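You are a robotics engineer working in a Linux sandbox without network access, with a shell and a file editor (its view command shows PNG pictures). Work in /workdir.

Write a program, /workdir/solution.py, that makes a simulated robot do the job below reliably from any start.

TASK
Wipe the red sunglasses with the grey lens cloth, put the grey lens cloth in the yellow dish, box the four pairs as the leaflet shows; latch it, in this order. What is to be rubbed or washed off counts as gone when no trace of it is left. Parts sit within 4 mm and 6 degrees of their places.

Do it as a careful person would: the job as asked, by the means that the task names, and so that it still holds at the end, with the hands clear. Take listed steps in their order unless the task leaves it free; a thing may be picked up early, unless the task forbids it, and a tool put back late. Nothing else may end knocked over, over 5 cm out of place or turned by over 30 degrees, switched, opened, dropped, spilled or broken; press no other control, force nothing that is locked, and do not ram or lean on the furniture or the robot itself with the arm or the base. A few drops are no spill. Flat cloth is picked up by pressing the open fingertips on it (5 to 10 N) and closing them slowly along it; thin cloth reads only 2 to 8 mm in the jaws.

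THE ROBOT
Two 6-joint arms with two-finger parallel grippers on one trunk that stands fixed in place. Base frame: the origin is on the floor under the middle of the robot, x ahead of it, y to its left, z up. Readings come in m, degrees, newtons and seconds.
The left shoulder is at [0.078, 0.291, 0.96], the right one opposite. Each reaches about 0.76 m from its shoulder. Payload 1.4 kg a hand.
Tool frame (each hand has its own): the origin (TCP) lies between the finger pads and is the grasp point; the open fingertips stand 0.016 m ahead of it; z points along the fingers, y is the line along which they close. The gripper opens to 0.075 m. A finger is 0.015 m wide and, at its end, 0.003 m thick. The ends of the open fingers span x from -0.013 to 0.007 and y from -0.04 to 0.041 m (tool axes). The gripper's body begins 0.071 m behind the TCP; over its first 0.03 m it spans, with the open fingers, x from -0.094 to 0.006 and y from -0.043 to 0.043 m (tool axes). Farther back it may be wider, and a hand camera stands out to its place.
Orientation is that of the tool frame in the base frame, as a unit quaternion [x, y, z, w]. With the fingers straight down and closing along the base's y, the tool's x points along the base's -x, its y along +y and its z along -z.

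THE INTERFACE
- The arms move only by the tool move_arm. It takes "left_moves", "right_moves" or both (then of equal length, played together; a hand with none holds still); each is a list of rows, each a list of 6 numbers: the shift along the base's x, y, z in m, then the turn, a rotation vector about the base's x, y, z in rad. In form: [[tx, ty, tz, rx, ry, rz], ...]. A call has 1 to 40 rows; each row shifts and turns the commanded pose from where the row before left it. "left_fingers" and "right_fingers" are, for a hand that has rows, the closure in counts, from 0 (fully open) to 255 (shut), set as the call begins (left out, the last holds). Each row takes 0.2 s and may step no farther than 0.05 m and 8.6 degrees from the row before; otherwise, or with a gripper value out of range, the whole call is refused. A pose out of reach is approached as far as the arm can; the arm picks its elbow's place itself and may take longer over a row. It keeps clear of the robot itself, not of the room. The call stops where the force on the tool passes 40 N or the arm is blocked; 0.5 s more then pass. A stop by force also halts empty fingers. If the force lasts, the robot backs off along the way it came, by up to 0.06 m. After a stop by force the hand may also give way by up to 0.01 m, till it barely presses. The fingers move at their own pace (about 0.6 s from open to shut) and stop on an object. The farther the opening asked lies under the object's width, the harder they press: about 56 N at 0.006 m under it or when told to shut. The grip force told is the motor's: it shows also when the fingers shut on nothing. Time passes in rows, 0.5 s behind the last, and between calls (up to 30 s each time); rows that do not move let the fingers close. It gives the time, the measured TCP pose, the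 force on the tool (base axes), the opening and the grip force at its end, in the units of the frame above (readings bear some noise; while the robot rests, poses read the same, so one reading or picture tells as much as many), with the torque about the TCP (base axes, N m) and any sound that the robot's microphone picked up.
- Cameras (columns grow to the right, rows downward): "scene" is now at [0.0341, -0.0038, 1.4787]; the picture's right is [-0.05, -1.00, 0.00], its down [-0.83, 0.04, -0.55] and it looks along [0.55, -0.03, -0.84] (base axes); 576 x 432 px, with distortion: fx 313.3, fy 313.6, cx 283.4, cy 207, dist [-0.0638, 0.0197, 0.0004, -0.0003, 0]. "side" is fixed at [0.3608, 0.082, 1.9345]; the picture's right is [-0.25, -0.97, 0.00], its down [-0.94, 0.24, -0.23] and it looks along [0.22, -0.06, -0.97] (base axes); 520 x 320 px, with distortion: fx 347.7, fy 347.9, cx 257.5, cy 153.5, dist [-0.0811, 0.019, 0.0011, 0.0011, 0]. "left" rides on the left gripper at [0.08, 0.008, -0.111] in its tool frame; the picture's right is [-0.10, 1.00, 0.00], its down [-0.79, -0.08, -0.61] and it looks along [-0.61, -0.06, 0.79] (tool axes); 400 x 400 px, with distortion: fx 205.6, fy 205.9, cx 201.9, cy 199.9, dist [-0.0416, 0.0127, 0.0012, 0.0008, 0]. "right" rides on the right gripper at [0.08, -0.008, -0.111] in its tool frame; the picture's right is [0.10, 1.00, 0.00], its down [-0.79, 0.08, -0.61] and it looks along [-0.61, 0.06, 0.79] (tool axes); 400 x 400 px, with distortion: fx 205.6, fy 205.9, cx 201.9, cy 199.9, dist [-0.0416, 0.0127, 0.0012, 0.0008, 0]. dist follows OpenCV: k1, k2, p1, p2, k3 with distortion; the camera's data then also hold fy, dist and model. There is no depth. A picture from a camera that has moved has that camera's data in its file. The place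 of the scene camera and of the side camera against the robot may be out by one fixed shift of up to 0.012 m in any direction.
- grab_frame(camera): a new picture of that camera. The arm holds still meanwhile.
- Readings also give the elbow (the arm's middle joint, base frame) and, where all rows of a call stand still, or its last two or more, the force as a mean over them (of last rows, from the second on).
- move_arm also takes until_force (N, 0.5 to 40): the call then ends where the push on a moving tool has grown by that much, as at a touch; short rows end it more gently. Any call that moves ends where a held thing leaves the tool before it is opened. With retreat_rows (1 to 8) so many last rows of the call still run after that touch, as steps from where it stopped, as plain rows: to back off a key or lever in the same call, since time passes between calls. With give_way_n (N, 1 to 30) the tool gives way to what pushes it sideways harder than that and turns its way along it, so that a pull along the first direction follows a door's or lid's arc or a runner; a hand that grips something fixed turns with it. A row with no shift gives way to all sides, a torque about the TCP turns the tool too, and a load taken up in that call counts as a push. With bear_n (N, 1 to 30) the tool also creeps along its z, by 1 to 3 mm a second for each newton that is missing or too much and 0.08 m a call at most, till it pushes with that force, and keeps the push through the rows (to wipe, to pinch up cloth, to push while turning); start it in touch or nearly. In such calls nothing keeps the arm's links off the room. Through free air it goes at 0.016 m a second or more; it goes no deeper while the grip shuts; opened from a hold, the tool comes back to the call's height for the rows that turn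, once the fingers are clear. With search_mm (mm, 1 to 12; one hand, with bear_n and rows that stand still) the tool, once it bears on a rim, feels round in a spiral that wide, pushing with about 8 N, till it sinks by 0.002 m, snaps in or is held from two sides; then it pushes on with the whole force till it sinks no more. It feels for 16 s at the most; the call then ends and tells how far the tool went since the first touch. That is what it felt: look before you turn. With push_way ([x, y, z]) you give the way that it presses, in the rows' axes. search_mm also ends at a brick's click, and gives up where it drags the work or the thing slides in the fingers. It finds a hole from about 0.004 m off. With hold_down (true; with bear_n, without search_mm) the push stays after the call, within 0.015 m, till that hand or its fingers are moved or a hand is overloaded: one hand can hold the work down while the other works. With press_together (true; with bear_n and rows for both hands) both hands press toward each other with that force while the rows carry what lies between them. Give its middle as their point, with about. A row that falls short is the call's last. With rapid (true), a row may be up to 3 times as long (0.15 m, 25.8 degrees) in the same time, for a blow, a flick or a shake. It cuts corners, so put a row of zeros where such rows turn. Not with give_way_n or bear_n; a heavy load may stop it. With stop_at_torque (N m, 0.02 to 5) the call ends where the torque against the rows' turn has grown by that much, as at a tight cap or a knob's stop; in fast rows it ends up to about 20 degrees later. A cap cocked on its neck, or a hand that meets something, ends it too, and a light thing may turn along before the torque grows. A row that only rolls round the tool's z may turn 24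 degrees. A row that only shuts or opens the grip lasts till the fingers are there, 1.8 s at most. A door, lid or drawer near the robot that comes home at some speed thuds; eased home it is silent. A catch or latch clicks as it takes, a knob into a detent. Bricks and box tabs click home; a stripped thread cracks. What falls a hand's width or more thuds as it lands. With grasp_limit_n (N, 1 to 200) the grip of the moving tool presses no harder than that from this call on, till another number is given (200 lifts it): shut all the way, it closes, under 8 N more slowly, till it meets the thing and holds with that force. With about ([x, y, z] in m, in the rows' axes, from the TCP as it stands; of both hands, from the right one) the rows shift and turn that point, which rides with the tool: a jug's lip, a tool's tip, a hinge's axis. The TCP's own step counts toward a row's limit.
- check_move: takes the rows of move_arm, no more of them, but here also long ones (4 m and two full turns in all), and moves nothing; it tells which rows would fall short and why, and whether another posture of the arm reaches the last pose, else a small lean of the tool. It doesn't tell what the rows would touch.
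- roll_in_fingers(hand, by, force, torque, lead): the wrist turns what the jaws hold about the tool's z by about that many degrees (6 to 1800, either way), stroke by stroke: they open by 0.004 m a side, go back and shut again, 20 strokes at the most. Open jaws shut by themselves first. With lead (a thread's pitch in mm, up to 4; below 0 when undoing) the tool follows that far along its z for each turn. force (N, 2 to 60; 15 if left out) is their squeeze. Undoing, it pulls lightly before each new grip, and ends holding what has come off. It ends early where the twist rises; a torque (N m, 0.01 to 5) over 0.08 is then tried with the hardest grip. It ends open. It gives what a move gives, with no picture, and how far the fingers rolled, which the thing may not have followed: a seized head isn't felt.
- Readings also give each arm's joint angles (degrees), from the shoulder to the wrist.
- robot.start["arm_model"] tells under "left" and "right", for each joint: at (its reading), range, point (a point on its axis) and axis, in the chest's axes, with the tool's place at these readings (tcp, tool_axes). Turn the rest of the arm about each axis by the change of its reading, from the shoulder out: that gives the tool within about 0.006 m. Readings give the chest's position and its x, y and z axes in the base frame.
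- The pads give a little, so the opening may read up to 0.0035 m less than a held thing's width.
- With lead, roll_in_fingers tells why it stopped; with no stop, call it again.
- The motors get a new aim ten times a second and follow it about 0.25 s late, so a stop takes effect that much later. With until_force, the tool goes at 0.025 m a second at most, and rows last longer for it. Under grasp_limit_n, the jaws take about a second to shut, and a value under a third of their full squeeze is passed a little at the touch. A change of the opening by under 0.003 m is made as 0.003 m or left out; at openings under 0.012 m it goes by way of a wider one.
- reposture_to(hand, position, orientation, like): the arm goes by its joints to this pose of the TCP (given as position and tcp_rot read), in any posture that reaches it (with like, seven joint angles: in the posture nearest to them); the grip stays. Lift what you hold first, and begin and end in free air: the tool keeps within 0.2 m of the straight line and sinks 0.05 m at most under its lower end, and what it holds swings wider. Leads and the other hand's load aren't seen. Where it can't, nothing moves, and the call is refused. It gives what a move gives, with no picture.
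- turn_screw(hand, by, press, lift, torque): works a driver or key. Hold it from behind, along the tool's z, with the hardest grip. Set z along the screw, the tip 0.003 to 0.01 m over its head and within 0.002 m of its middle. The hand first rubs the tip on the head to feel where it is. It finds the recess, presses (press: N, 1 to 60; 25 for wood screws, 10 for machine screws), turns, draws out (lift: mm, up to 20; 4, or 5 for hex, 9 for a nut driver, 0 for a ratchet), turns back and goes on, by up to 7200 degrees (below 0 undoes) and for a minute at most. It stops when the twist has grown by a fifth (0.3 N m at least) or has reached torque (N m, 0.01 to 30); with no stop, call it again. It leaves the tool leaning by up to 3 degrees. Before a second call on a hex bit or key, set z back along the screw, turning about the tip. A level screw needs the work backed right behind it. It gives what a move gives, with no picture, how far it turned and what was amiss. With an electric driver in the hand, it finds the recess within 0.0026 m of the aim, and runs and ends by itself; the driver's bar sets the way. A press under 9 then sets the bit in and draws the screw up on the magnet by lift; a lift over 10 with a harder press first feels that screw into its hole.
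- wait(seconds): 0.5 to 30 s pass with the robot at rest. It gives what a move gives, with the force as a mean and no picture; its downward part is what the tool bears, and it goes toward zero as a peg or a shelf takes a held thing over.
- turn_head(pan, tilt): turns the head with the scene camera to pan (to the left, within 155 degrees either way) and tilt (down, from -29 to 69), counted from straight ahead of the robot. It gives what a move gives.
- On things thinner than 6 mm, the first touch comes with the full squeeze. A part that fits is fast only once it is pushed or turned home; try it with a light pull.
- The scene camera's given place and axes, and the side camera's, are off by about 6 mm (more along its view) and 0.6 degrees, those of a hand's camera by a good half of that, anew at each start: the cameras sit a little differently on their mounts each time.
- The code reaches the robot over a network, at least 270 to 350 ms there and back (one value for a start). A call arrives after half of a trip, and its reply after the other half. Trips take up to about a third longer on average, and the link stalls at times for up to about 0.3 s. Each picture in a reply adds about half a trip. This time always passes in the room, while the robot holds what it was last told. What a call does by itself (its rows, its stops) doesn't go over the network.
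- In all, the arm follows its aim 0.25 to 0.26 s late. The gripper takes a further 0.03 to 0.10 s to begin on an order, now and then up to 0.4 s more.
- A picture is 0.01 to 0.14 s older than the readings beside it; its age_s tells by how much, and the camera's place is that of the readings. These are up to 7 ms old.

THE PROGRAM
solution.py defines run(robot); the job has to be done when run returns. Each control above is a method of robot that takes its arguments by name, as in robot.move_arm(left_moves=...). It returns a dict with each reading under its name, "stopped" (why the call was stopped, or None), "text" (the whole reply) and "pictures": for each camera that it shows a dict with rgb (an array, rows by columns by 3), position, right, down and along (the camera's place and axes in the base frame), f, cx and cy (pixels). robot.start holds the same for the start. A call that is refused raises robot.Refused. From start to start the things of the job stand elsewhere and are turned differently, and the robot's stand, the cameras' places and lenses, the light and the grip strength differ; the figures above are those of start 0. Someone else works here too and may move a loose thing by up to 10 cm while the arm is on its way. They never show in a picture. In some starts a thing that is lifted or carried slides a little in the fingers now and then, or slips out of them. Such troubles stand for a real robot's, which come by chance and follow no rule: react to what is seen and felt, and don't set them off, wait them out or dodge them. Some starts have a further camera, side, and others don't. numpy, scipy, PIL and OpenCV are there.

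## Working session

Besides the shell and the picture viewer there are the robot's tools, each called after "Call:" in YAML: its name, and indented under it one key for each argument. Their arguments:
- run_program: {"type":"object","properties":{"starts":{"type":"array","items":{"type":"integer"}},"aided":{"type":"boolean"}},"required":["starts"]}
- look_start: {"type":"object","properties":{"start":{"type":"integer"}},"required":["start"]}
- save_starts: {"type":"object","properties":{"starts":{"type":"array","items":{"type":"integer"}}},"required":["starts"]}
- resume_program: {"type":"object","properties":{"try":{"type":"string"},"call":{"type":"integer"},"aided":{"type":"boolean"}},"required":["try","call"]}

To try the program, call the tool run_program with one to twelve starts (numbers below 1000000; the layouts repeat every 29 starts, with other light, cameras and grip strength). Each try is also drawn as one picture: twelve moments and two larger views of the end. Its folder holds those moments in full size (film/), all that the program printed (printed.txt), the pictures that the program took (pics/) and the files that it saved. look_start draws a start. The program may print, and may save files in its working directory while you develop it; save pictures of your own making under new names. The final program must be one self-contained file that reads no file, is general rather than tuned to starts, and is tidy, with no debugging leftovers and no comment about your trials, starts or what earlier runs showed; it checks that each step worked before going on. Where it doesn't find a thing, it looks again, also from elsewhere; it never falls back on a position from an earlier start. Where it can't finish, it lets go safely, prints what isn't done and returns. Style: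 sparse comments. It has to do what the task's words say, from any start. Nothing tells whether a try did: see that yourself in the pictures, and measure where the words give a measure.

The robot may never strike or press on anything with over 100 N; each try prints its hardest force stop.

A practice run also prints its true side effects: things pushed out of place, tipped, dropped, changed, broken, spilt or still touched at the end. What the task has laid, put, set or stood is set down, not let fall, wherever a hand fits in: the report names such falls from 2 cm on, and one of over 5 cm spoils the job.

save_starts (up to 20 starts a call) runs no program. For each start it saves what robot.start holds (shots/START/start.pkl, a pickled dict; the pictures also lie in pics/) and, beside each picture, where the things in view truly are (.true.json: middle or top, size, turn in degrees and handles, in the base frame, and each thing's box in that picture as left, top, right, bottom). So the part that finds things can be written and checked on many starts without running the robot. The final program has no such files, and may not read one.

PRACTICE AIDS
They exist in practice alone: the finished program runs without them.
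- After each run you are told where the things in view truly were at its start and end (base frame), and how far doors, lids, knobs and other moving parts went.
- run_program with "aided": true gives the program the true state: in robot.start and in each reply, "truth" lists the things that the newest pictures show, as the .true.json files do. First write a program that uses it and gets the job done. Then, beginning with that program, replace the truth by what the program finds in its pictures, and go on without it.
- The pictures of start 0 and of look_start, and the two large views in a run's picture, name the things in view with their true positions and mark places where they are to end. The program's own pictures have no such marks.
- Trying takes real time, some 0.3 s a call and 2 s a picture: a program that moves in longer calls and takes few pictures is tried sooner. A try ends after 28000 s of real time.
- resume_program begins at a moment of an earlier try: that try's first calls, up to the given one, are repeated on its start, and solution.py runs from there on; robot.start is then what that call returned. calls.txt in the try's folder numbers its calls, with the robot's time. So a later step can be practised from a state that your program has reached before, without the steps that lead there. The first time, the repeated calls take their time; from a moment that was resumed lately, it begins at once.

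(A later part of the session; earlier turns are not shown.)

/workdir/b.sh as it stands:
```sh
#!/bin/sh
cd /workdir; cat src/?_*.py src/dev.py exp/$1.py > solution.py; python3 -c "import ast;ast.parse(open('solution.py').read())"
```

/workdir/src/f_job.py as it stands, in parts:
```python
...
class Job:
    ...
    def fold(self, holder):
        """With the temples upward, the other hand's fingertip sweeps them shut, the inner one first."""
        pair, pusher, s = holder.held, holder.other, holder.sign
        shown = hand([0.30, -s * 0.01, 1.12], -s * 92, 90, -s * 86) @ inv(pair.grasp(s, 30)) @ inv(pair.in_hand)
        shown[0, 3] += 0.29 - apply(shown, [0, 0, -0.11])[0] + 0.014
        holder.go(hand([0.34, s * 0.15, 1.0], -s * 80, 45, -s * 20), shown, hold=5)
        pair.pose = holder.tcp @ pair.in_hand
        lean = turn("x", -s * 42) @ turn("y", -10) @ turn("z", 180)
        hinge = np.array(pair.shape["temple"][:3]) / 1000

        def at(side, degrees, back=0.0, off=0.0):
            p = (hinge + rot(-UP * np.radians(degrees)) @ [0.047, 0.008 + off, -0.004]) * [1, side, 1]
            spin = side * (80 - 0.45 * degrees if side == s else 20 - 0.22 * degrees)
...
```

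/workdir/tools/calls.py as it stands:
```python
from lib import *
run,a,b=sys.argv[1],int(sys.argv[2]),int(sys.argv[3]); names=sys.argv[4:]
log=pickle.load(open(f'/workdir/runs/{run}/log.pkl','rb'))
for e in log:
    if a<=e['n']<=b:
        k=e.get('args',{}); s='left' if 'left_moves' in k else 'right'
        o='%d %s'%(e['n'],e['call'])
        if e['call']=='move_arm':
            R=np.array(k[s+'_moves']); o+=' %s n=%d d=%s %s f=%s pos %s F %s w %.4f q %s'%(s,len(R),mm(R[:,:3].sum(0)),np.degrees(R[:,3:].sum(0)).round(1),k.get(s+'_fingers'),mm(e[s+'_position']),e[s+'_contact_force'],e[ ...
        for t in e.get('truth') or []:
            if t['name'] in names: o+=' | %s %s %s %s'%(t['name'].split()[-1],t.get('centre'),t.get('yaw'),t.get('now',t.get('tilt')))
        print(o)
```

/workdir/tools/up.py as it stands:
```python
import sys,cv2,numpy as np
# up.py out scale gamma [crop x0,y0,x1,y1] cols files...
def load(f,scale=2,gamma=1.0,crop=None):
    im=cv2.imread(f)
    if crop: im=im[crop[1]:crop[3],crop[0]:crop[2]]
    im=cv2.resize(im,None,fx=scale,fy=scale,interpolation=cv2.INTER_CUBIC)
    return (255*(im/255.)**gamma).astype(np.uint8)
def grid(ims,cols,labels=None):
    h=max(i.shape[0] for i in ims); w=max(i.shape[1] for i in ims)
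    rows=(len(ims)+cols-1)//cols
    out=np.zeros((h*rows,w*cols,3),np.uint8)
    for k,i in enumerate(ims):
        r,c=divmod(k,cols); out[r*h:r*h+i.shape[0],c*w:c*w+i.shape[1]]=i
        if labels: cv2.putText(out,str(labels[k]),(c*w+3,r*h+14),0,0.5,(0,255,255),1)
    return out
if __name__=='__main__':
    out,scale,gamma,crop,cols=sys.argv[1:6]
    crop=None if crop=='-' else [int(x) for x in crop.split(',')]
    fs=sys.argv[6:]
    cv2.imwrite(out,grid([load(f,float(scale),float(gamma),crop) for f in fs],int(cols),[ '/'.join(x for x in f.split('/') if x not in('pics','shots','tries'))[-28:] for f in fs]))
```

```bash
cd /workdir && sed -i 's/-s \* 92, 90, -s \* 86)/-s * 92, 90, -s * 83)/; s/shown\[0, 3\] += 0.29 - apply(shown, \[0, 0, -0.11\])\[0\] + 0.014/shown[0, 3] += 0.304 - apply(shown, [0, 0, -0.11])[0]/' src/f_job.py && ./b.sh full
```

```text
(no output)
```

Call:
run_program:
  starts: [0,10,12]
  aided: true

```text
start 0: the program ran to its end; ended at 703 s after 302 calls; force stops 0; side effects: none; picture: runs/037_start0/film.png
truly, at the start (base frame, m): red sunglasses middle [0.426, 0.195, 0.776], turned -90.0 degrees; dish top [0.686, 0.219, 0.754], turned -90.0 degrees; green sunglasses middle [0.426, -0.195, 0.776], turned -90.0 degrees; orange sunglasses middle [0.423, 0.365, 0.775], turned -90.0 degrees; white sunglasses middle [0.426, -0.37, 0.776], turned -90.0 degrees; sunglasses box middle [0.487, 0.0, 0.769], turned -90.0 degrees; padded display board middle [0.487, 0.0, 0.751], turned -90.0 degrees; green sunglasses right temple middle [0.515, -0.12, 0.776], turned to 0.0 degrees (shut 88.0, open 0.0); red sunglasses left temple middle [0.515, 0.12, 0.775], turned to 0.0 degrees (shut 84.0, open 0.0); red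 sunglasses right temple middle [0.515, 0.27, 0.775], turned to 0.0 degrees (shut 88.0, open 0.0); orange sunglasses left temple middle [0.51, 0.301, 0.776], turned to 0.0 degrees (shut 84.0, open 0.0); brass clasp middle [0.63, 0.0, 0.991], turned to 90.0 degrees (shut 0.0, open 90.0); sunglasses box lid middle [0.623, 0.0, 0.877], turned to 100.0 degrees (shut 0.0, open 100.0); green sunglasses left temple middle [0.515, -0.27, 0.776], turned to 0.0 degrees (shut 84.0, open 0.0); white sunglasses right temple middle [0.515, -0.295, 0.775], turned to 0.0 degrees (shut 88.0, open 0.0); orange sunglasses right temple middle [0.51, 0.429, 0.776], turned to 0.0 degrees (shut 88.0, open 0.0)
truly, at the end (base frame, m): red sunglasses middle [0.435, 0.201, 0.776], turned -88.0 degrees; dish top [0.686, 0.219, 0.754], turned -90.0 degrees; green sunglasses middle [0.426, -0.195, 0.776], turned -90.0 degrees; orange sunglasses middle [0.423, 0.365, 0.775], turned -90.0 degrees; white sunglasses middle [0.426, -0.37, 0.776], turned -90.0 degrees; orange sunglasses left temple middle [0.51, 0.301, 0.776], turned to 0.0 degrees (shut 84.0, open 0.0); orange sunglasses right temple middle [0.51, 0.429, 0.776], turned to 0.0 degrees (shut 88.0, open 0.0); white sunglasses right temple middle [0.515, -0.295, 0.775], turned to 0.0 degrees (shut 88.0, open 0.0); green sunglasses left temple middle [0.515, -0.27, 0.776], turned to 0.0 degrees (shut 84.0, open 0.0); white sunglasses left temple middle [0.515, -0.445, 0.775], turned to 0.0 degrees (shut 84.0, open 0.0); red sunglasses right temple middle [0.522, 0.277, 0.775], turned to 1.4 degrees (shut 88.0, open 0.0); green sunglasses right temple middle [0.515, -0.12, 0.776], turned to 0.0 degrees (shut 88.0, open 0.0); red sunglasses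 left temple middle [0.527, 0.129, 0.775], turned to 0.0 degrees (shut 84.0, open 0.0)
truly, parts that move: green sunglasses right temple turns from 88 (shut) to 0 (open) degrees: 0 at the start, 0 to 0 on the way, 0 at the end; red sunglasses left temple turns from 84 (shut) to 0 (open) degrees: 0 at the start, 0 to 0.9 on the way, 0 at the end; red sunglasses right temple turns from 88 (shut) to 0 (open) degrees: 0 at the start, 0 to 1.4 on the way, 1.4 at the end; orange sunglasses left temple turns from 84 (shut) to 0 (open) degrees: 0 at the start, 0 to 0 on the way, 0 at the end; brass clasp turns from 0 (shut) to 90 (open) degrees: 90 at the start, 90 to 90 on the way, 90 at the end; sunglasses box lid turns from 0 (shut) to 100 (open) degrees: 100 at the start, 100 to 100 on the way, 100 at the end; green sunglasses left temple turns from 84 (shut) to 0 (open) degrees: 0 at the start, 0 to 0 on the way, 0 at the end; white sunglasses right temple turns from 88 (shut) to 0 (open) degrees: 0 at the start, 0 to 0 on the way, 0 at the end
Setback: the right hand can't reach [ 0.43 -0.    1.  ]
Setback: the right hand can't reach [ 0.43 -0.    1.  ]
Setback: the right hand can't reach [ 0.43 -0.    1.  ]
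Setback: the right hand can't reach [ 0.43 -0.    1.  ]

start 10: the program ran to its end; ended at 742 s after 324 calls; force stops 0; side effects: none; picture: runs/037_start10/film.png
truly, at the start (base frame, m): red sunglasses middle [0.376, 0.095, 0.776], turned -90.0 degrees; dish top [0.636, 0.119, 0.754], turned -90.0 degrees; green sunglasses middle [0.376, -0.295, 0.776], turned -90.0 degrees; orange sunglasses middle [0.373, 0.265, 0.775], turned -90.0 degrees; white sunglasses middle [0.376, -0.47, 0.776], turned -90.0 degrees; sunglasses box middle [0.437, -0.1, 0.769], turned -90.0 degrees; green sunglasses right temple middle [0.465, -0.22, 0.776], turned to 0.0 degrees (shut 88.0, open 0.0); padded display board middle [0.437, -0.1, 0.751], turned -90.0 degrees; brass clasp middle [0.58, -0.1, 0.991], turned to 90.0 degrees (shut 0.0, open 90.0); sunglasses box lid middle [0.573, -0.1, 0.877], turned to 100.0 degrees (shut 0.0, open 100.0); red sunglasses right temple middle [0.465, 0.17, 0.775], turned to 0.0 degrees (shut 88.0, open 0.0); red sunglasses left temple middle [0.465, 0.02, 0.775], turned to 0.0 degrees (shut 84.0, open 0.0); orange sunglasses left temple middle [0.46, 0.201, 0.776], turned to 0.0 degrees (shut 84.0, open 0.0); green sunglasses left temple middle [0.465, -0.37, 0.776], turned to 0.0 degrees (shut 84.0, open 0.0); white sunglasses right temple middle [0.465, -0.395, 0.775], turned to 0.0 degrees (shut 88.0, open 0.0); orange sunglasses right temple middle [0.46, 0.329, 0.776], turned to 0.0 degrees (shut 88.0, open 0.0)
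truly, at the end (base frame, m): red sunglasses middle [0.378, 0.096, 0.776], turned -90.0 degrees; dish top [0.636, 0.119, 0.754], turned -90.0 degrees; green sunglasses middle [0.534, -0.09, 0.782], turned -93.0 degrees; orange sunglasses middle [0.485, -0.095, 0.775], turned -91.0 degrees; white sunglasses middle [0.377, -0.47, 0.776], turned -90.0 degrees; white sunglasses right temple middle [0.466, -0.396, 0.775], turned to 0.0 degrees (shut 88.0, open 0.0); white sunglasses left temple middle [0.466, -0.545, 0.775], turned to 0.0 degrees (shut 84.0, open 0.0); red sunglasses right temple middle [0.467, 0.17, 0.775], turned to 0.3 degrees (shut 88.0, open 0.0); padded display board middle [0.438, -0.1, 0.751], turned -90.0 degrees; orange sunglasses right temple middle [0.487, -0.112, 0.78], turned to 88.5 degrees (shut 88.0, open 0.0); sunglasses box middle [0.467, -0.086, 0.769], turned -92.0 degrees; orange sunglasses left temple middle [0.492, -0.079, 0.786], turned to 83.5 degrees (shut 84.0, open 0.0); spray cap middle [0.675, -0.359, 0.848], turned -110.0 degrees; spray pump middle [0.675, -0.359, 0.799], turned -110.0 degrees; red sunglasses left temple middle [0.468, 0.021, 0.775], turned to 0.0 degrees (shut 84.0, open 0.0); green sunglasses left temple middle [0.549, -0.086, 0.782], turned to 83.5 degrees (shut 84.0, open 0.0)
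truly, parts that move: green sunglasses right temple turns from 88 (shut) to 0 (open) degrees: 0 at the start, 0 to 88.5 on the way, 88.5 at the end; brass clasp turns from 0 (shut) to 90 (open) degrees: 90 at the start, 90 to 90 on the way, 90 at the end; sunglasses box lid turns from 0 (shut) to 100 (open) degrees: 100 at the start, 99.9 to 100 on the way, 100 at the end; red sunglasses right temple turns from 88 (shut) to 0 (open) degrees: 0 at the start, 0 to 0.3 on the way, 0.3 at the end; red sunglasses left temple turns from 84 (shut) to 0 (open) degrees: 0 at the start, 0 to 0 on the way, 0 at the end; orange sunglasses left temple turns from 84 (shut) to 0 (open) degrees: 0 at the start, 0 to 83.5 on the way, 83.5 at the end; green sunglasses left temple turns from 84 (shut) to 0 (open) degrees: 0 at the start, 0 to 83.5 on the way, 83.5 at the end; white sunglasses right temple turns from 88 (shut) to 0 (open) degrees: 0 at the start, 0 to 0 on the way, 0 at the end
Setback: the bridge of the orange pair wasn't caught
Setback: the bridge of the orange pair wasn't caught
Setback: the bridge of the orange pair wasn't caught
Setback: the bridge of the orange pair wasn't caught

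start 12: the program ran to its end; ended at 1336 s after 592 calls; force stops 0; side effects: none; picture: runs/037_start12/film.png
truly, at the start (base frame, m): red sunglasses middle [0.376, 0.245, 0.776], turned -90.0 degrees; dish top [0.636, 0.269, 0.754], turned -90.0 degrees; green sunglasses middle [0.376, -0.145, 0.776], turned -90.0 degrees; orange sunglasses middle [0.373, 0.415, 0.775], turned -90.0 degrees; white sunglasses middle [0.376, -0.32, 0.776], turned -90.0 degrees; green sunglasses right temple middle [0.465, -0.07, 0.776], turned to 0.0 degrees (shut 88.0, open 0.0); sunglasses box middle [0.437, 0.05, 0.769], turned -90.0 degrees; padded display board middle [0.437, 0.05, 0.751], turned -90.0 degrees; red sunglasses left temple middle [0.465, 0.17, 0.775], turned to 0.0 degrees (shut 84.0, open 0.0); red sunglasses right temple middle [0.465, 0.32, 0.775], turned to 0.0 degrees (shut 88.0, open 0.0); orange sunglasses left temple middle [0.46, 0.351, 0.776], turned to 0.0 degrees (shut 84.0, open 0.0); brass clasp middle [0.58, 0.05, 0.991], turned to 90.0 degrees (shut 0.0, open 90.0); sunglasses box lid middle [0.573, 0.05, 0.877], turned to 100.0 degrees (shut 0.0, open 100.0); green sunglasses left temple middle [0.465, -0.22, 0.776], turned to 0.0 degrees (shut 84.0, open 0.0); white sunglasses right temple middle [0.465, -0.245, 0.775], turned to 0.0 degrees (shut 88.0, open 0.0); orange sunglasses right temple middle [0.46, 0.479, 0.776], turned to 0.0 degrees (shut 88.0, open 0.0)
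truly, at the end (base frame, m): red sunglasses middle [0.369, 0.048, 0.782], turned -88.0 degrees; dish top [0.636, 0.269, 0.754], turned -90.0 degrees; green sunglasses middle [0.504, 0.048, 0.782], turned -90.0 degrees; orange sunglasses middle [0.46, 0.049, 0.781], turned -89.0 degrees; white sunglasses middle [0.412, 0.049, 0.782], turned -90.0 degrees; red sunglasses left temple middle [0.384, 0.053, 0.781], turned to 83.5 degrees (shut 84.0, open 0.0); red sunglasses right temple middle [0.377, 0.043, 0.781], turned to 88.5 degrees (shut 88.0, open 0.0); white sunglasses left temple middle [0.427, 0.054, 0.781], turned to 83.3 degrees (shut 84.0, open 0.0); white sunglasses right temple middle [0.42, 0.044, 0.781], turned to 88.5 degrees (shut 88.0, open 0.0); orange sunglasses left temple middle [0.473, 0.065, 0.782], turned to 83.3 degrees (shut 84.0, open 0.0); sunglasses box middle [0.438, 0.05, 0.769], turned -90.0 degrees; padded display board middle [0.437, 0.05, 0.751], turned -90.0 degrees; orange sunglasses right temple middle [0.466, 0.033, 0.782], turned to 88.5 degrees (shut 88.0, open 0.0); yellow dish middle [0.636, 0.269, 0.759], turned -90.0 degrees; green sunglasses left temple middle [0.519, 0.054, 0.782], turned to 83.5 degrees (shut 84.0, open 0.0); brass clasp middle [0.581, 0.05, 0.991], turned to 90.0 degrees (shut 0.0, open 90.0)
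truly, parts that move: green sunglasses right temple turns from 88 (shut) to 0 (open) degrees: 0 at the start, 0 to 88.5 on the way, 88.3 at the end; red sunglasses left temple turns from 84 (shut) to 0 (open) degrees: 0 at the start, 0 to 83.5 on the way, 83.5 at the end; red sunglasses right temple turns from 88 (shut) to 0 (open) degrees: 0 at the start, 0 to 88.5 on the way, 88.5 at the end; orange sunglasses left temple turns from 84 (shut) to 0 (open) degrees: 0 at the start, 0 to 83.5 on the way, 83.3 at the end; brass clasp turns from 0 (shut) to 90 (open) degrees: 90 at the start, 90 to 90 on the way, 90 at the end; sunglasses box lid turns from 0 (shut) to 100 (open) degrees: 100 at the start, 100 to 100 on the way, 100 at the end; green sunglasses left temple turns from 84 (shut) to 0 (open) degrees: 0 at the start, 0 to 83.5 on the way, 83.5 at the end; white sunglasses right temple turns from 88 (shut) to 0 (open) degrees: 0 at the start, 0 to 88.5 on the way, 88.5 at the end
Setback: the red pair doesn't sit in its place
Setback: the red pair doesn't sit in its place
Setback: the red pair doesn't sit in its place
Setback: the red pair doesn't sit in its place
```

```bash
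cd /workdir; grep -E "SETBACK|smudges" runs/037_start*/out.txt | cut -c1-250 | awk 'NR<=12'; sed -n '/state folded_green/,$p' runs/037_start10/out.txt | grep -vE "inspect|pushed|^     \[" | cut -c1-180 | head -75
```

```text
runs/037_start0/out.txt:SETBACK 80 the right hand can't reach [ 0.43 -0.    1.  ] ['line 1087, in wipe', 'line 1062, in smudged', 'line 236, in go', 'line 232, in plan']
runs/037_start0/out.txt:SETBACK 148 the right hand can't reach [ 0.43 -0.    1.  ] ['line 1087, in wipe', 'line 1062, in smudged', 'line 236, in go', 'line 232, in plan']
runs/037_start0/out.txt:SETBACK 214 the right hand can't reach [ 0.43 -0.    1.  ] ['line 1087, in wipe', 'line 1062, in smudged', 'line 236, in go', 'line 232, in plan']
runs/037_start0/out.txt:SETBACK 285 the right hand can't reach [ 0.43 -0.    1.  ] ['line 1087, in wipe', 'line 1062, in smudged', 'line 236, in go', 'line 232, in plan']
runs/037_start10/out.txt:smudges 60.397789001464844 [np.int64(0), np.int64(0)]
runs/037_start10/out.txt:SETBACK 198 the bridge of the orange pair wasn't caught ['line 1256, in box_pair', 'line 1240, in reseat', 'line 960, in seize']
runs/037_start10/out.txt:SETBACK 272 the bridge of the orange pair wasn't caught ['line 1256, in box_pair', 'line 1240, in reseat', 'line 960, in seize']
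runs/037_start10/out.txt:SETBACK 295 the bridge of the orange pair wasn't caught ['line 1256, in box_pair', 'line 1240, in reseat', 'line 960, in seize']
runs/037_start10/out.txt:SETBACK 319 the bridge of the orange pair wasn't caught ['line 1256, in box_pair', 'line 1240, in reseat', 'line 960, in seize']
runs/037_start12/out.txt:smudges 72.46153545379639 [np.int64(0), np.int64(0)]
runs/037_start12/out.txt:SETBACK 365 the red pair doesn't sit in its place ['line 1257, in box_pair']
runs/037_start12/out.txt:SETBACK 445 the red pair doesn't sit in its place ['line 1257, in box_pair']
== state folded_green call 126
128 scene 175/0.69 box 132/210 surprise [0.2 0.7 0.6] [ 0.  -0.1  0.1] box [ 0.4399 -0.0964  0.7563  0.0044]
128 held 58/0.67 green rel box [ -20.9 -170.6   89.4] [0.5 0.3 0.4] folds [83. 88.] | TRUE(0) [ -21. -171.  112.] yaw 1.0 tilt 0 folds [83.5, 88.5]
   in hand change [-0.3  0.7  0.4] mm [-0.4  0.  -0.1] deg
tilt 15
130 scene 131/0.63 box 119/181 surprise [-0.7  1.1  0.2] [0.  0.  0.1] box [ 0.4402 -0.0974  0.7564  0.0016]
132 scene 128/0.64 box 116/179 surprise [-0.6  0.3 -0.3] [-0.1  0.1  0. ] box [ 0.4404 -0.0978  0.7564  0.0015]
above [-0.6  1.   0.3] mm [0.  0.2 0.3] deg
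down [ 0.8 -1.6  1.1] mm [-0.1 -0.1 -0.2] deg
145 scene 201/0.84 box 173/211 surprise [-0.9  0.7  1.3] [-0.   0.   0.2] box [ 0.4399 -0.0986  0.7561  0.0005]
145 stowed 114/0.66 green rel box [67.3 -1.4  5.8] [-0.1  0.7 -0.1] folds [83. 88.] | TRUE(0) [67. -1. 29.] yaw 0.0 tilt 0 folds [83.5, 88.5]
   off [ 1.1 -1.4  0.2] [-0.1  0.7 -0.1]
== state step4 call 146
148 scene 44/0.81 box 7/8 surprise [ 0.3  0.7 -0.6] [0.1 0.1 0.1] box [ 0.4399 -0.0988  0.7561 -0.0002]
148 near 125/0.96 orange rel box [-64.9 365.1   0.1] [-0.  0.  0.] folds [-0. -0.] | TRUE(0) [-64. 365.  22.] yaw 0.0 tilt 0 folds [0.0, 0.0]
grasp 30 [0. 0. 0.]
150 scene 73/0.72 box 26/53 surprise [ 0.3 -0.3 -0.4] [-0.2  0.1  0.2] box [ 0.4395 -0.0988  0.7563  0.0008]
150 last 126/0.86 orange rel box [-65.1 367.3  -0.1] [-0.  -0.   0.5] folds [-0.  0.] | TRUE(0) [-64. 365.  22.] yaw 0.0 tilt 0 folds [0.0, 0.0]
grasp err [-1.  -0.8  0.1] mm [-0.4  0.2  0.2] deg
width 0.0027
157 scene 95/0.75 box 57/85 surprise [ 0.2 -0.3 -0.8] [-0.1 -0.  -0. ] box [ 0.4393 -0.0985  0.7559  0.0017]
157 held 64/0.66 orange rel box [-66.8 365.6  58. ] [ 0.  -2.6  0.7] folds [-0. -0.] | TRUE(0) [-67. 365.  82.] yaw 0.0 tilt 2 folds [0.0, 0.1]
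   in hand change [ 1.4 -1.   1. ] mm [-0.1  3.4 -0.7] deg
== state folded_orange call 171
173 scene 162/0.68 box 120/197 surprise [ 0.4 -0.3  0.2] [-0.  -0.   0.1] box [ 0.4391 -0.0982  0.7559  0.0019]
173 held 62/0.77 orange rel box [-22.  170.4  85.4] [-0.1  1.1 -0.1] folds [83. 89.] | TRUE(0) [-22. 171. 109.] yaw -1.0 tilt 2 folds [83.4, 88.5]
   in hand change [ 0.1 -0.3  0.1] mm [ 0.4  0.1 -0.2] deg
tilt 1
175 scene 159/0.70 box 131/199 surprise [-1.9 -1.2 -0.5] [ 0.1  0.1 -0.2] box [ 0.4397 -0.0964  0.7557  0.0062]
177 scene 131/0.59 box 115/196 surprise [-0.7 -0.4 -0.1] [ 0.   0.  -0.1] box [ 0.4398 -0.0959  0.7555  0.0075]
above [-0.4  0.4  0.6] mm [-0.   0.2 -0.1] deg
down [ 0.9 -0.7 -1.8] mm [-0.3 -0.3  0.2] deg
187 scene 180/0.83 box 149/185 surprise [0.8 0.4 0.1] [-0.1  0.   0.2] box [ 0.4395 -0.0961  0.7554  0.0059]
187 stowed 109/0.76 orange rel box [23.5  0.6  6.3] [-0.1 -0.8 -0.1] folds [83. 87.] | TRUE(0) [24.  1. 28.] yaw 0.0 tilt 0 folds [83.4, 88.5]
   off [2.7 0.7 0.7] [-0.1 -0.8 -0.1]
grasp err [ 2.3 -4.4  7.7] mm [-1.4 -0.5 -0.2] deg
width 0.0157
SETBACK 198 the bridge of the orange pair wasn't caught ['line 1256, in box_pair', 'line 1240, in reseat', 'line 960, in seize']
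box scan [ 0.444 -0.094  0.75   0.   ] 0.28443918
205 scene 248/0.83 box 198/247 surprise [-0.2  0.2  0.4] [-0.1  0.1  0. ] box [ 0.4403 -0.0972  0.7556  0.0022]
208 scene 182/0.82 box 151/191 surprise [ 0.1 -0.5  0.2] [-0.2 -0.   0. ] box [ 0.4403 -0.0967  0.7558  0.0037]
208 stowed 71/0.45 TRIES 2 orange rel box [20.1 -4.6  4.5] [  4.4 -10.1  -1.5] folds [88. 88.] | TRUE(0) [21. -8. 22.] yaw 3.0 tilt 58 folds [83.5, 88.5]
   off [-4.2 -6.3 -1.5] [  4.4 -10.   -1.5]
grasp err [-1.3 -0.5 -0.4] mm [-0.2  0.4 -0.2] deg
width 0.0027
above [ 0.9  1.6 -3.1] mm [ 0.  -0.1  0. ] deg
down [-0.8 -0.3 -1.4] mm [0.  0.1 0.2] deg
235 scene 186/0.84 box 154/189 surprise [-0.  -0.1  0.2] [-0.1 -0.   0. ] box [ 0.4533 -0.0866  0.7558  0.0027] DOUBT 0.004 False
235 stowed 66/0.44 TRIES 2 orange rel box [19.3 -2.   5.1] [ 3.5 -9.4 -3. ] folds [88. 88.] | TRUE(0) [20. -9. 22.] yaw 2.0 tilt 58 folds [83.5, 88.5]
   off [-4.8 -3.2 -0.8] [ 3.6 -9.4 -3. ]
grasp err [-1.  -0.1  0.6] mm [ 0.1  0.4 -0. ] deg
width 0.0027
above [ 1.9 -1.8 -1.7] mm [-0.  -1.  -0.8] deg
down [ 1.   1.5 -1.3] mm [ 0.1 -0.3 -0.5] deg
257 scene 187/0.85 box 157/190 surprise [-0.  -0.  -0.1] [-0. -0. -0.] box [ 0.4669 -0.0809  0.7558 -0.032 ] DOUBT 0.004 False
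257 stowed 63/0.43 TRIES 2 orange rel box [20.1 -2.2  3.6] [-0.4 -6.8 -6. ] folds [88. 88.] | TRUE(0) [ 20. -10.  22.] yaw 0.0 tilt 58 folds [83.5, 88.5]
   off [-3.  -1.8 -2.2] [-0.6 -6.7 -6. ]
grasp err [-0.  -2.5  5.3] mm [-0.5 -0.3 -0.4] deg
width 0.0
SETBACK 272 the bridge of the orange pair wasn't caught ['line 1256, in box_pair', 'line 1240, in reseat', 'line 960, in seize']
box scan [ 0.472 -0.08   0.75  -0.04 ] 0.22180389
279 scene 242/0.85 box 197/237 surprise [-0.2 -0.   0.1] [-0.2  0.1 -0. ] box [ 0.4688 -0.0811  0.7558 -0.0362]
282 scene 178/0.83 box 149/185 surprise [ 0.  -0.  -0.1] [-0.  0.  0.] box [ 0.4688 -0.0811  0.7558 -0.0356]
282 stowed 74/0.47 TRIES 2 orange rel box [23.   0.2  2.7] [-1.  -9.2 -7. ] folds [88. 88.] | TRUE(0) [ 20. -13.  22.] yaw 0.0 tilt 58 folds [83.5, 88.5]
   off [-1.   0.8 -3.2] [-1.3 -9.2 -7. ]
grasp err [ 1.9 -3.4 11.1] mm [-0.7 -0.1 -0.2] deg
width 0.0154
SETBACK 295 the bridge of the orange pair wasn't caught ['line 1256, in box_pair', 'line 1240, in reseat', 'line 960, in seize']
box scan [ 0.474 -0.08   0.75  -0.06 ] 0.24378167
302 scene 247/0.87 box 203/240 surprise [-0.2 -0.1  0.2] [-0.1  0.1 -0.1] box [ 0.4705 -0.0829  0.7559 -0.0395]
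305 scene 177/0.83 box 148/185 surprise [-0.2 -0.3  0.2] [-0.  -0.  -0.1] box [ 0.4705 -0.0826  0.7559 -0.0377]
305 stowed 73/0.47 TRIES 2 orange rel box [24.9 -3.6  3. ] [ -1.6 -13.2  -7.1] folds [88. 88.] | TRUE(0) [ 19. -16.  22.] yaw 0.0 tilt 58 folds [83.5, 88.5]
   off [-0.6 -2.7 -3.2] [ -2.1 -13.1  -7.1]
grasp err [ 4.5 -3.3  7.5] mm [-1.  -1.8 -0.5] deg
width 0.0157
```

```bash
cd /workdir && grep -E "stowed|off |^down|^above|^grasp|^width|state" runs/037_start12/out.txt | cut -c1-150 | sed 's/folds[^|]*|/|/; s/ folds.*//' | head -90
```

```text
== state step1 call 16
grasp 30 [0. 0. 0.]
grasp err [-0.6  0.1  1.1] mm [-0.  -0.1 -0.1] deg
width 0.003
== state step2 call 88
== state step3 call 105
grasp 30 [0. 0. 0.]
grasp err [-0.8  0.5  0.7] mm [-0.  -0.1  0.2] deg
width 0.0028
== state folded_green call 127
above [2.2 0.9 3.7] mm [ 0.7 -1.  -0.1] deg
down [0.3 2.8 4.6] mm [ 0.4 -0.7  0.2] deg
above [1.1 0.8 1.2] mm [ 0.1 -0.2  0.1] deg
down [1.9 0.9 4. ] mm [ 0.3 -0.3 -0. ] deg
above [-0.3 -0.1  0.3] mm [-0.   0.3 -0.1] deg
down [0.7 0.1 2.9] mm [-0.1  0.  -0.1] deg
159 stowed 89/0.68 green rel box [66.3  5.   6. ] [0.1 0.7 0.4] | TRUE(0) [67.  5. 29.] yaw 1.0 tilt 0
   off [0.1 4.9 0.4] [0.1 0.7 0.4]
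grasp err [-0.5  0.3  0.4] mm [-0.1  0.1  0.2] deg
width 0.0028
above [-0.  -0.5 -0.6] mm [-0.1 -0.  -0. ] deg
down [-0.  -0.4  2.2] mm [-0.1 -0.  -0. ] deg
181 stowed 83/0.63 green rel box [66.  -1.2  5.9] [-0.   0.2  0.4] | TRUE(0) [66. -1. 29.] yaw 0.0 tilt 0
   off [-0.4 -1.2  0.3] [-0.   0.2  0.4]
== state step4 call 182
grasp 6 [0. 0. 0.]
grasp err [ 0.2 -0.7  0.8] mm [-0.3  0.2 -0.2] deg
width 0.0028
== state folded_orange call 204
above [-0.1  0.3  1.1] mm [ 0.   0.2 -0.1] deg
down [ 1.7 -1.   0.7] mm [-0.2 -0.2  0. ] deg
221 stowed 127/0.78 orange rel box [21.8 -1.   6. ] [-0.1  0.2  0.7] | TRUE(0) [22. -1. 28.] yaw 1.0 tilt 0
   off [ 1.4 -1.   0.4] [-0.1  0.2  0.7]
== state step5 call 222
grasp 30 [0. 0. 0.]
grasp err [-1.1  0.1 -0.4] mm [0.2 0.3 0.1] deg
width 0.003
== state folded_white call 244
above [ 0.8 -0.5 -0.1] mm [-0.   0.1 -0.1] deg
down [-2.2  0.8 -0.8] mm [-0.1  0.3  0.1] deg
above [-0.4  1.1  1. ] mm [ 0.  -0.1  0.1] deg
down [ 0.5 -0.7 -1. ] mm [-0.2  0.2 -0.3] deg
266 stowed 149/0.84 white rel box [-25.5  -0.9   6.2] [ 0.1 -0.3 -0. ] | TRUE(0) [-26.  -1.  29.] yaw 0.0 tilt 0
   off [-0.1 -0.9  0.6] [ 0.1 -0.3 -0. ]
== state step6 call 267
grasp 30 [0. 0. 0.]
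grasp err [ 0.2  0.  -0.1] mm [ 0.1 -0.3 -0.2] deg
width 0.003
== state folded_red call 290
above [-2.2  2.1 -1.1] mm [0.6 0.5 0.1] deg
down [ 0.4 -0.1 -0. ] mm [-0.1 -0.  -0. ] deg
308 stowed 89/0.50 TRIES 2 red rel box [-58.7   3.1   9.2] [ -1.6 -15.4  -1. ] | TRUE(0) [-70.   0.  29.] yaw 0.0 tilt 0
   off [7.  3.7 2.8] [ -1.6 -15.4  -1. ]
grasp err [-0.9  0.5 -0.2] mm [-0.1 -0.   0.2] deg
width 0.0035
above [ 0.1 -1.1  0.5] mm [-0.   0.1  0. ] deg
down [0.3 1.  0.3] mm [0.1 0.2 0.1] deg
322 stowed 101/0.53 TRIES 2 red rel box [-58.8   2.7   9.2] [ -0.  -15.8   1.2] | TRUE(0) [-70.  -2.  29.] yaw 2.0 tilt 0
   off [6.7 2.6 2.7] [ -0.  -15.8   1.2]
grasp err [ 0.7 -0.2  0.8] mm [-0.2 -0.4 -0.1] deg
width 0.0032
above [-1.1  1.9 -0.7] mm [ 0.1  0.1 -0.2] deg
down [-0.5 -0.5  0. ] mm [-0.   0.1  0. ] deg
340 stowed 98/0.55 TRIES 2 red rel box [-60.5  -0.    9.2] [ -1.2 -14.    1.8] | TRUE(0) [-71.  -3.  29.] yaw 3.0 tilt 0
   off [5.7 0.3 3. ] [ -1.2 -14.    1.8]
grasp err [-0.3 -0.8 -0.3] mm [ 0.1 -0.  -0.2] deg
width 0.0032
above [ 0.3  0.5 -0.5] mm [ 0.2  0.2 -0.1] deg
down [-0.   0.6  0.2] mm [0.2 0.2 0.4] deg
353 stowed 97/0.54 TRIES 2 red rel box [-59.1   2.7   8.7] [  0.  -14.2   1.5] | TRUE(0) [-69.  -2.  29.] yaw 3.0 tilt 0
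   off [7.  2.7 2.5] [ -0.  -14.2   1.5]
grasp err [0.7 1.  0.5] mm [ 0.3 -0.2 -0.2] deg
width 0.0032
above [ 0.6 -0.6 -0.1] mm [-0.1 -0.3 -0.1] deg
down [-0.3 -1.1  0.3] mm [-0.2  0.1 -0.1] deg
376 stowed 107/0.57 TRIES 2 red rel box [-59.8   2.5   9. ] [ -0.  -15.2   2.3] | TRUE(0) [-71.  -4.  29.] yaw 4.0 tilt 0
   off [5.9 2.4 2.6] [ -0.1 -15.2   2.3]
grasp err [-0.7  0.2 -0.9] mm [-0.  -0.1 -0. ] deg
width 0.0032
above [-1.1  1.5 -0.8] mm [ 0.2  0.  -0.3] deg
down [-1.4  0.1  0. ] mm [0.  0.3 0.1] deg
396 stowed 105/0.56 TRIES 2 red rel box [-60.9   2.6   9. ] [  0.  -15.5   1.2] | TRUE(0) [-72.  -4.  29.] yaw 3.0 tilt 0
   off [4.7 2.5 2.6] [ -0.1 -15.5   1.2]
grasp err [ 0.4 -0.3  0.7] mm [-0.1  0.  -0.1] deg
width 0.0032
above [ 0.5 -0.6 -0.1] mm [-0.1 -0.2 -0. ] deg
down [-0.8 -0.2 -0. ] mm [-0.1  0.  -0.1] deg
412 stowed 109/0.58 red rel box [-59.6   1.8   9.1] [ -0.  -15.7   1.6] | TRUE(0) [-71.  -5.  29.] yaw 3.0 tilt 0
   off [6.  1.7 2.7] [ -0.1 -15.7   1.6]
grasp err [-0.3 -0.3 -0.4] mm [-0.3 -0.3 -0.2] deg
```

```bash
cd /workdir && for d in runs/036_start3 runs/036_start10 runs/037_start0 runs/037_start10 runs/037_start12; do ls -l --time-style=+%T $d/solution.py $d/p0003* $d/state* $d/log.pkl $d/film.png | awk '{print $6, $7}' | sort | sed 's/runs.[0-9a-z_]*.//' | tr '\n' ' '; echo; echo; done; python3 tools/up.py /tmp/a.png 0.8 1 - 2 runs/037_start12/f0308_stowed.jpg runs/037_start10/f0187_stowed.jpg runs/037_start10/f0208_stowed.jpg runs/037_start12/f0159_stowed.jpg; python3 tools/calls.py 037_start10 184 200 'orange sunglasses' | cut -c1-220
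```

```text
00:00:00 film.png 08:32:02 solution.py 08:32:07 p0003_scene.png 08:32:32 state_surveyed.pkl 08:46:12 state_wiped.pkl 08:48:53 state_dished.pkl 08:49:51 state_folded_green.pkl 08:50:26 state_stowed_green.pkl 08:51:23 state_folded_orange.pkl 08:52:01 state_stowed_orange.pkl 08:53:07 state_folded_white.pkl 08:53:42 state_stowed_white.pkl 08:54:58 state_folded_red.pkl 08:55:34 state_stowed_red.pkl 08:55:54 state_shut.pkl 08:56:32 log.pkl 

00:00:00 film.png 08:32:02 solution.py 08:32:07 p0003_scene.png 08:32:31 state_surveyed.pkl 08:47:02 state_wiped.pkl 08:49:39 state_dished.pkl 08:50:31 state_folded_green.pkl 08:51:04 state_stowed_green.pkl 08:51:56 state_folded_orange.pkl 08:52:49 state_stowed_orange.pkl 08:52:52 log.pkl 

00:00:00 film.png 09:02:29 solution.py 09:02:35 p0003_scene.png 09:03:11 state_step1.pkl 09:53:25 log.pkl 

00:00:00 film.png 09:02:29 solution.py 09:02:35 p0003_scene.png 09:03:10 state_step1.pkl 09:15:45 state_step2.pkl 09:19:39 state_step3.pkl 09:20:49 state_folded_green.pkl 09:21:29 state_step4.pkl 09:22:43 state_folded_orange.pkl 09:27:39 log.pkl 

00:00:00 film.png 09:02:29 solution.py 09:02:36 p0003_scene.png 09:03:10 state_step1.pkl 09:14:54 state_step2.pkl 09:17:20 state_step3.pkl 09:18:27 state_folded_green.pkl 09:20:10 state_step4.pkl 09:21:29 state_folded_orange.pkl 09:22:09 state_step5.pkl 09:23:26 state_folded_white.pkl 09:24:13 state_step6.pkl 09:25:29 state_folded_red.pkl 09:35:52 log.pkl 

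184 move_arm left n=6 d=[ 7.2 -4.4 92.4] [-2.3 -6.3 -1.4] f=None pos [ 457.7 -104.7  854.6] F [-0.5, 1.6, -2.1] w 0.0119 q [ 42.  59.  47.  51.  67. -47.] | sunglasses [0.461, -0.099, 0.781] -90.0 0
185 move_arm left n=1 d=[-17.4   3.5  12.4] [0.7 1.7 1.3] f=None pos [ 446.  -106.5  875.4] F [5.0, -4.8, 0.7] w 0.0119 q [ 43.  56.  49.  52.  67. -46.] | sunglasses [0.461, -0.099, 0.781] -90.0 0
186 move_arm left n=16 d=[ -4.9   3.4 -22.4] [-0.2  4.6 75.3] f=0 pos [438.8 -98.8 874. ] F [-3.5, 4.3, 0.8] w 0.0751 q [ 49.  52.  56.  46. 105.  27.] | sunglasses [0.461, -0.099, 0.781] -90.0 0
187 grab_frame | sunglasses [0.461, -0.099, 0.781] -90.0 0
188 move_arm left n=13 d=[ 25.7  -3.  -21.5] [ -4.   -2.5 -76.9] f=201 pos [ 462.3 -101.   851. ] F [-5.8, 3.9, -1.1] w 0.0159 q [ 41.  60.  45.  52.  66. -48.] | sunglasses [0.461, -0.099, 0.781] -90.0 0
189 move_arm left n=6 d=[-15.3   8.7 -31. ] [2.4 4.9 1.3] f=None pos [456.1 -99.5 833.8] F [0.6, 0.3, 1.4] w 0.0159 q [ 41.  62.  46.  52.  65. -48.] | sunglasses [0.461, -0.099, 0.781] -90.0 0
190 move_arm left n=3 d=[ 3.3  5.4 -4.6] [ 1.9 -0.9  1. ] f=None pos [453.8 -96.8 827.5] F [-2.0, 0.9, 1.5] w 0.0159 q [ 41.  62.  46.  52.  65. -47.] | sunglasses [0.461, -0.099, 0.781] -90.0 0
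191 move_arm left n=4 d=[ 15.1 -11.2  46.6] [-3.8 -5.6 -1.8] f=None pos [456.4 -97.5 831. ] F [-1.1, 0.5, -2.4] w 0.0159 q [ 41.  62.  46.  52.  66. -48.] | sunglasses [0.461, -0.099, 0.781] -90.0 0
192 move_arm left n=7 d=[ -6.8  -4.8 -61.4] [-0.4  5.4  0.7] f=None pos [454.2 -99.3 811.9] F [-7.9, 4.4, 3.1] w 0.0159 q [ 41.  64.  47.  50.  64. -47.] | sunglasses [0.465, -0.103, 0.781] -89.0 0
193 move_arm left n=3 d=[  5.7   4.4 -12.9] [ 1.9 -1.7 -0.8] f=None pos [ 459.3 -103.2  811.1] F [-9.2, 6.0, 5.1] w 0.0159 q [ 41.  65.  44.  50.  64. -47.] | sunglasses [0.469, -0.107, 0.781] -85.0 1
194 move_arm left n=4 d=[-11.1  10.5 -19.5] [ 2.3  2.2 -0.1] f=None pos [ 459.  -103.3  809.7] F [2.7, -1.4, 12.9] w 0.0157 q [ 41.  65.  45.  50.  64. -47.] | sunglasses [0.469, -0.107, 0.781] -85.0 0
195 move_arm left n=3 d=[-3.5  5.2 -8.6] [1.3 0.6 0. ] f=None pos [ 459.  -103.2  809.2] F [-1.9, 0.8, 12.4] w 0.0157 q [ 41.  65.  45.  49.  64. -48.] | sunglasses [0.469, -0.107, 0.781] -85.0 0
196 move_arm left n=3 d=[-12.9  12.1  -8.6] [3.2 3.4 2.1] f=None pos [ 458.2 -102.9  808.9] F [1.3, -2.1, 14.2] w 0.0159 q [ 41.  65.  45.  50.  64. -47.] | sunglasses [0.469, -0.107, 0.781] -85.0 0
197 move_arm left n=3 d=[-1.8  5.2 -7.5] [ 1.  -0.2 -1.5] f=None pos [ 458.2 -102.9  808.3] F [-1.2, 0.8, 16.2] w 0.0157 q [ 41.  65.  46.  49.  64. -47.] | sunglasses [0.469, -0.107, 0.781] -85.0 1
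198 move_arm left n=3 d=[0. 0. 0.] [0. 0. 0.] f=201 pos [ 458.2 -102.9  808.4] F [-1.7, 0.4, 16.5] w 0.0157 q [ 41.  65.  46.  49.  64. -47.] | sunglasses [0.469, -0.108, 0.781] -85.0 1
199 move_arm left n=7 d=[ 14.6 -39.  147.1] [-16.7  -6.    0.6] f=None pos [ 451.6 -106.5  865.9] F [6.9, -5.3, -0.2] w 0.0159 q [ 40.  56.  52.  47.  60. -46.] | sunglasses [0.458, -0.108, 0.775] -87.0 58
200 move_arm left n=18 d=[-173.   466.4   96.6] [34.4 27.1 85.3] f=None pos [275.6 356.7 970. ] F [0.5, -0.4, -2.4] w 0.0159 q [-12.  -1. 108.  74.  90. -15.] | sunglasses [0.458, -0.108, 0.775] -87.0 58
```

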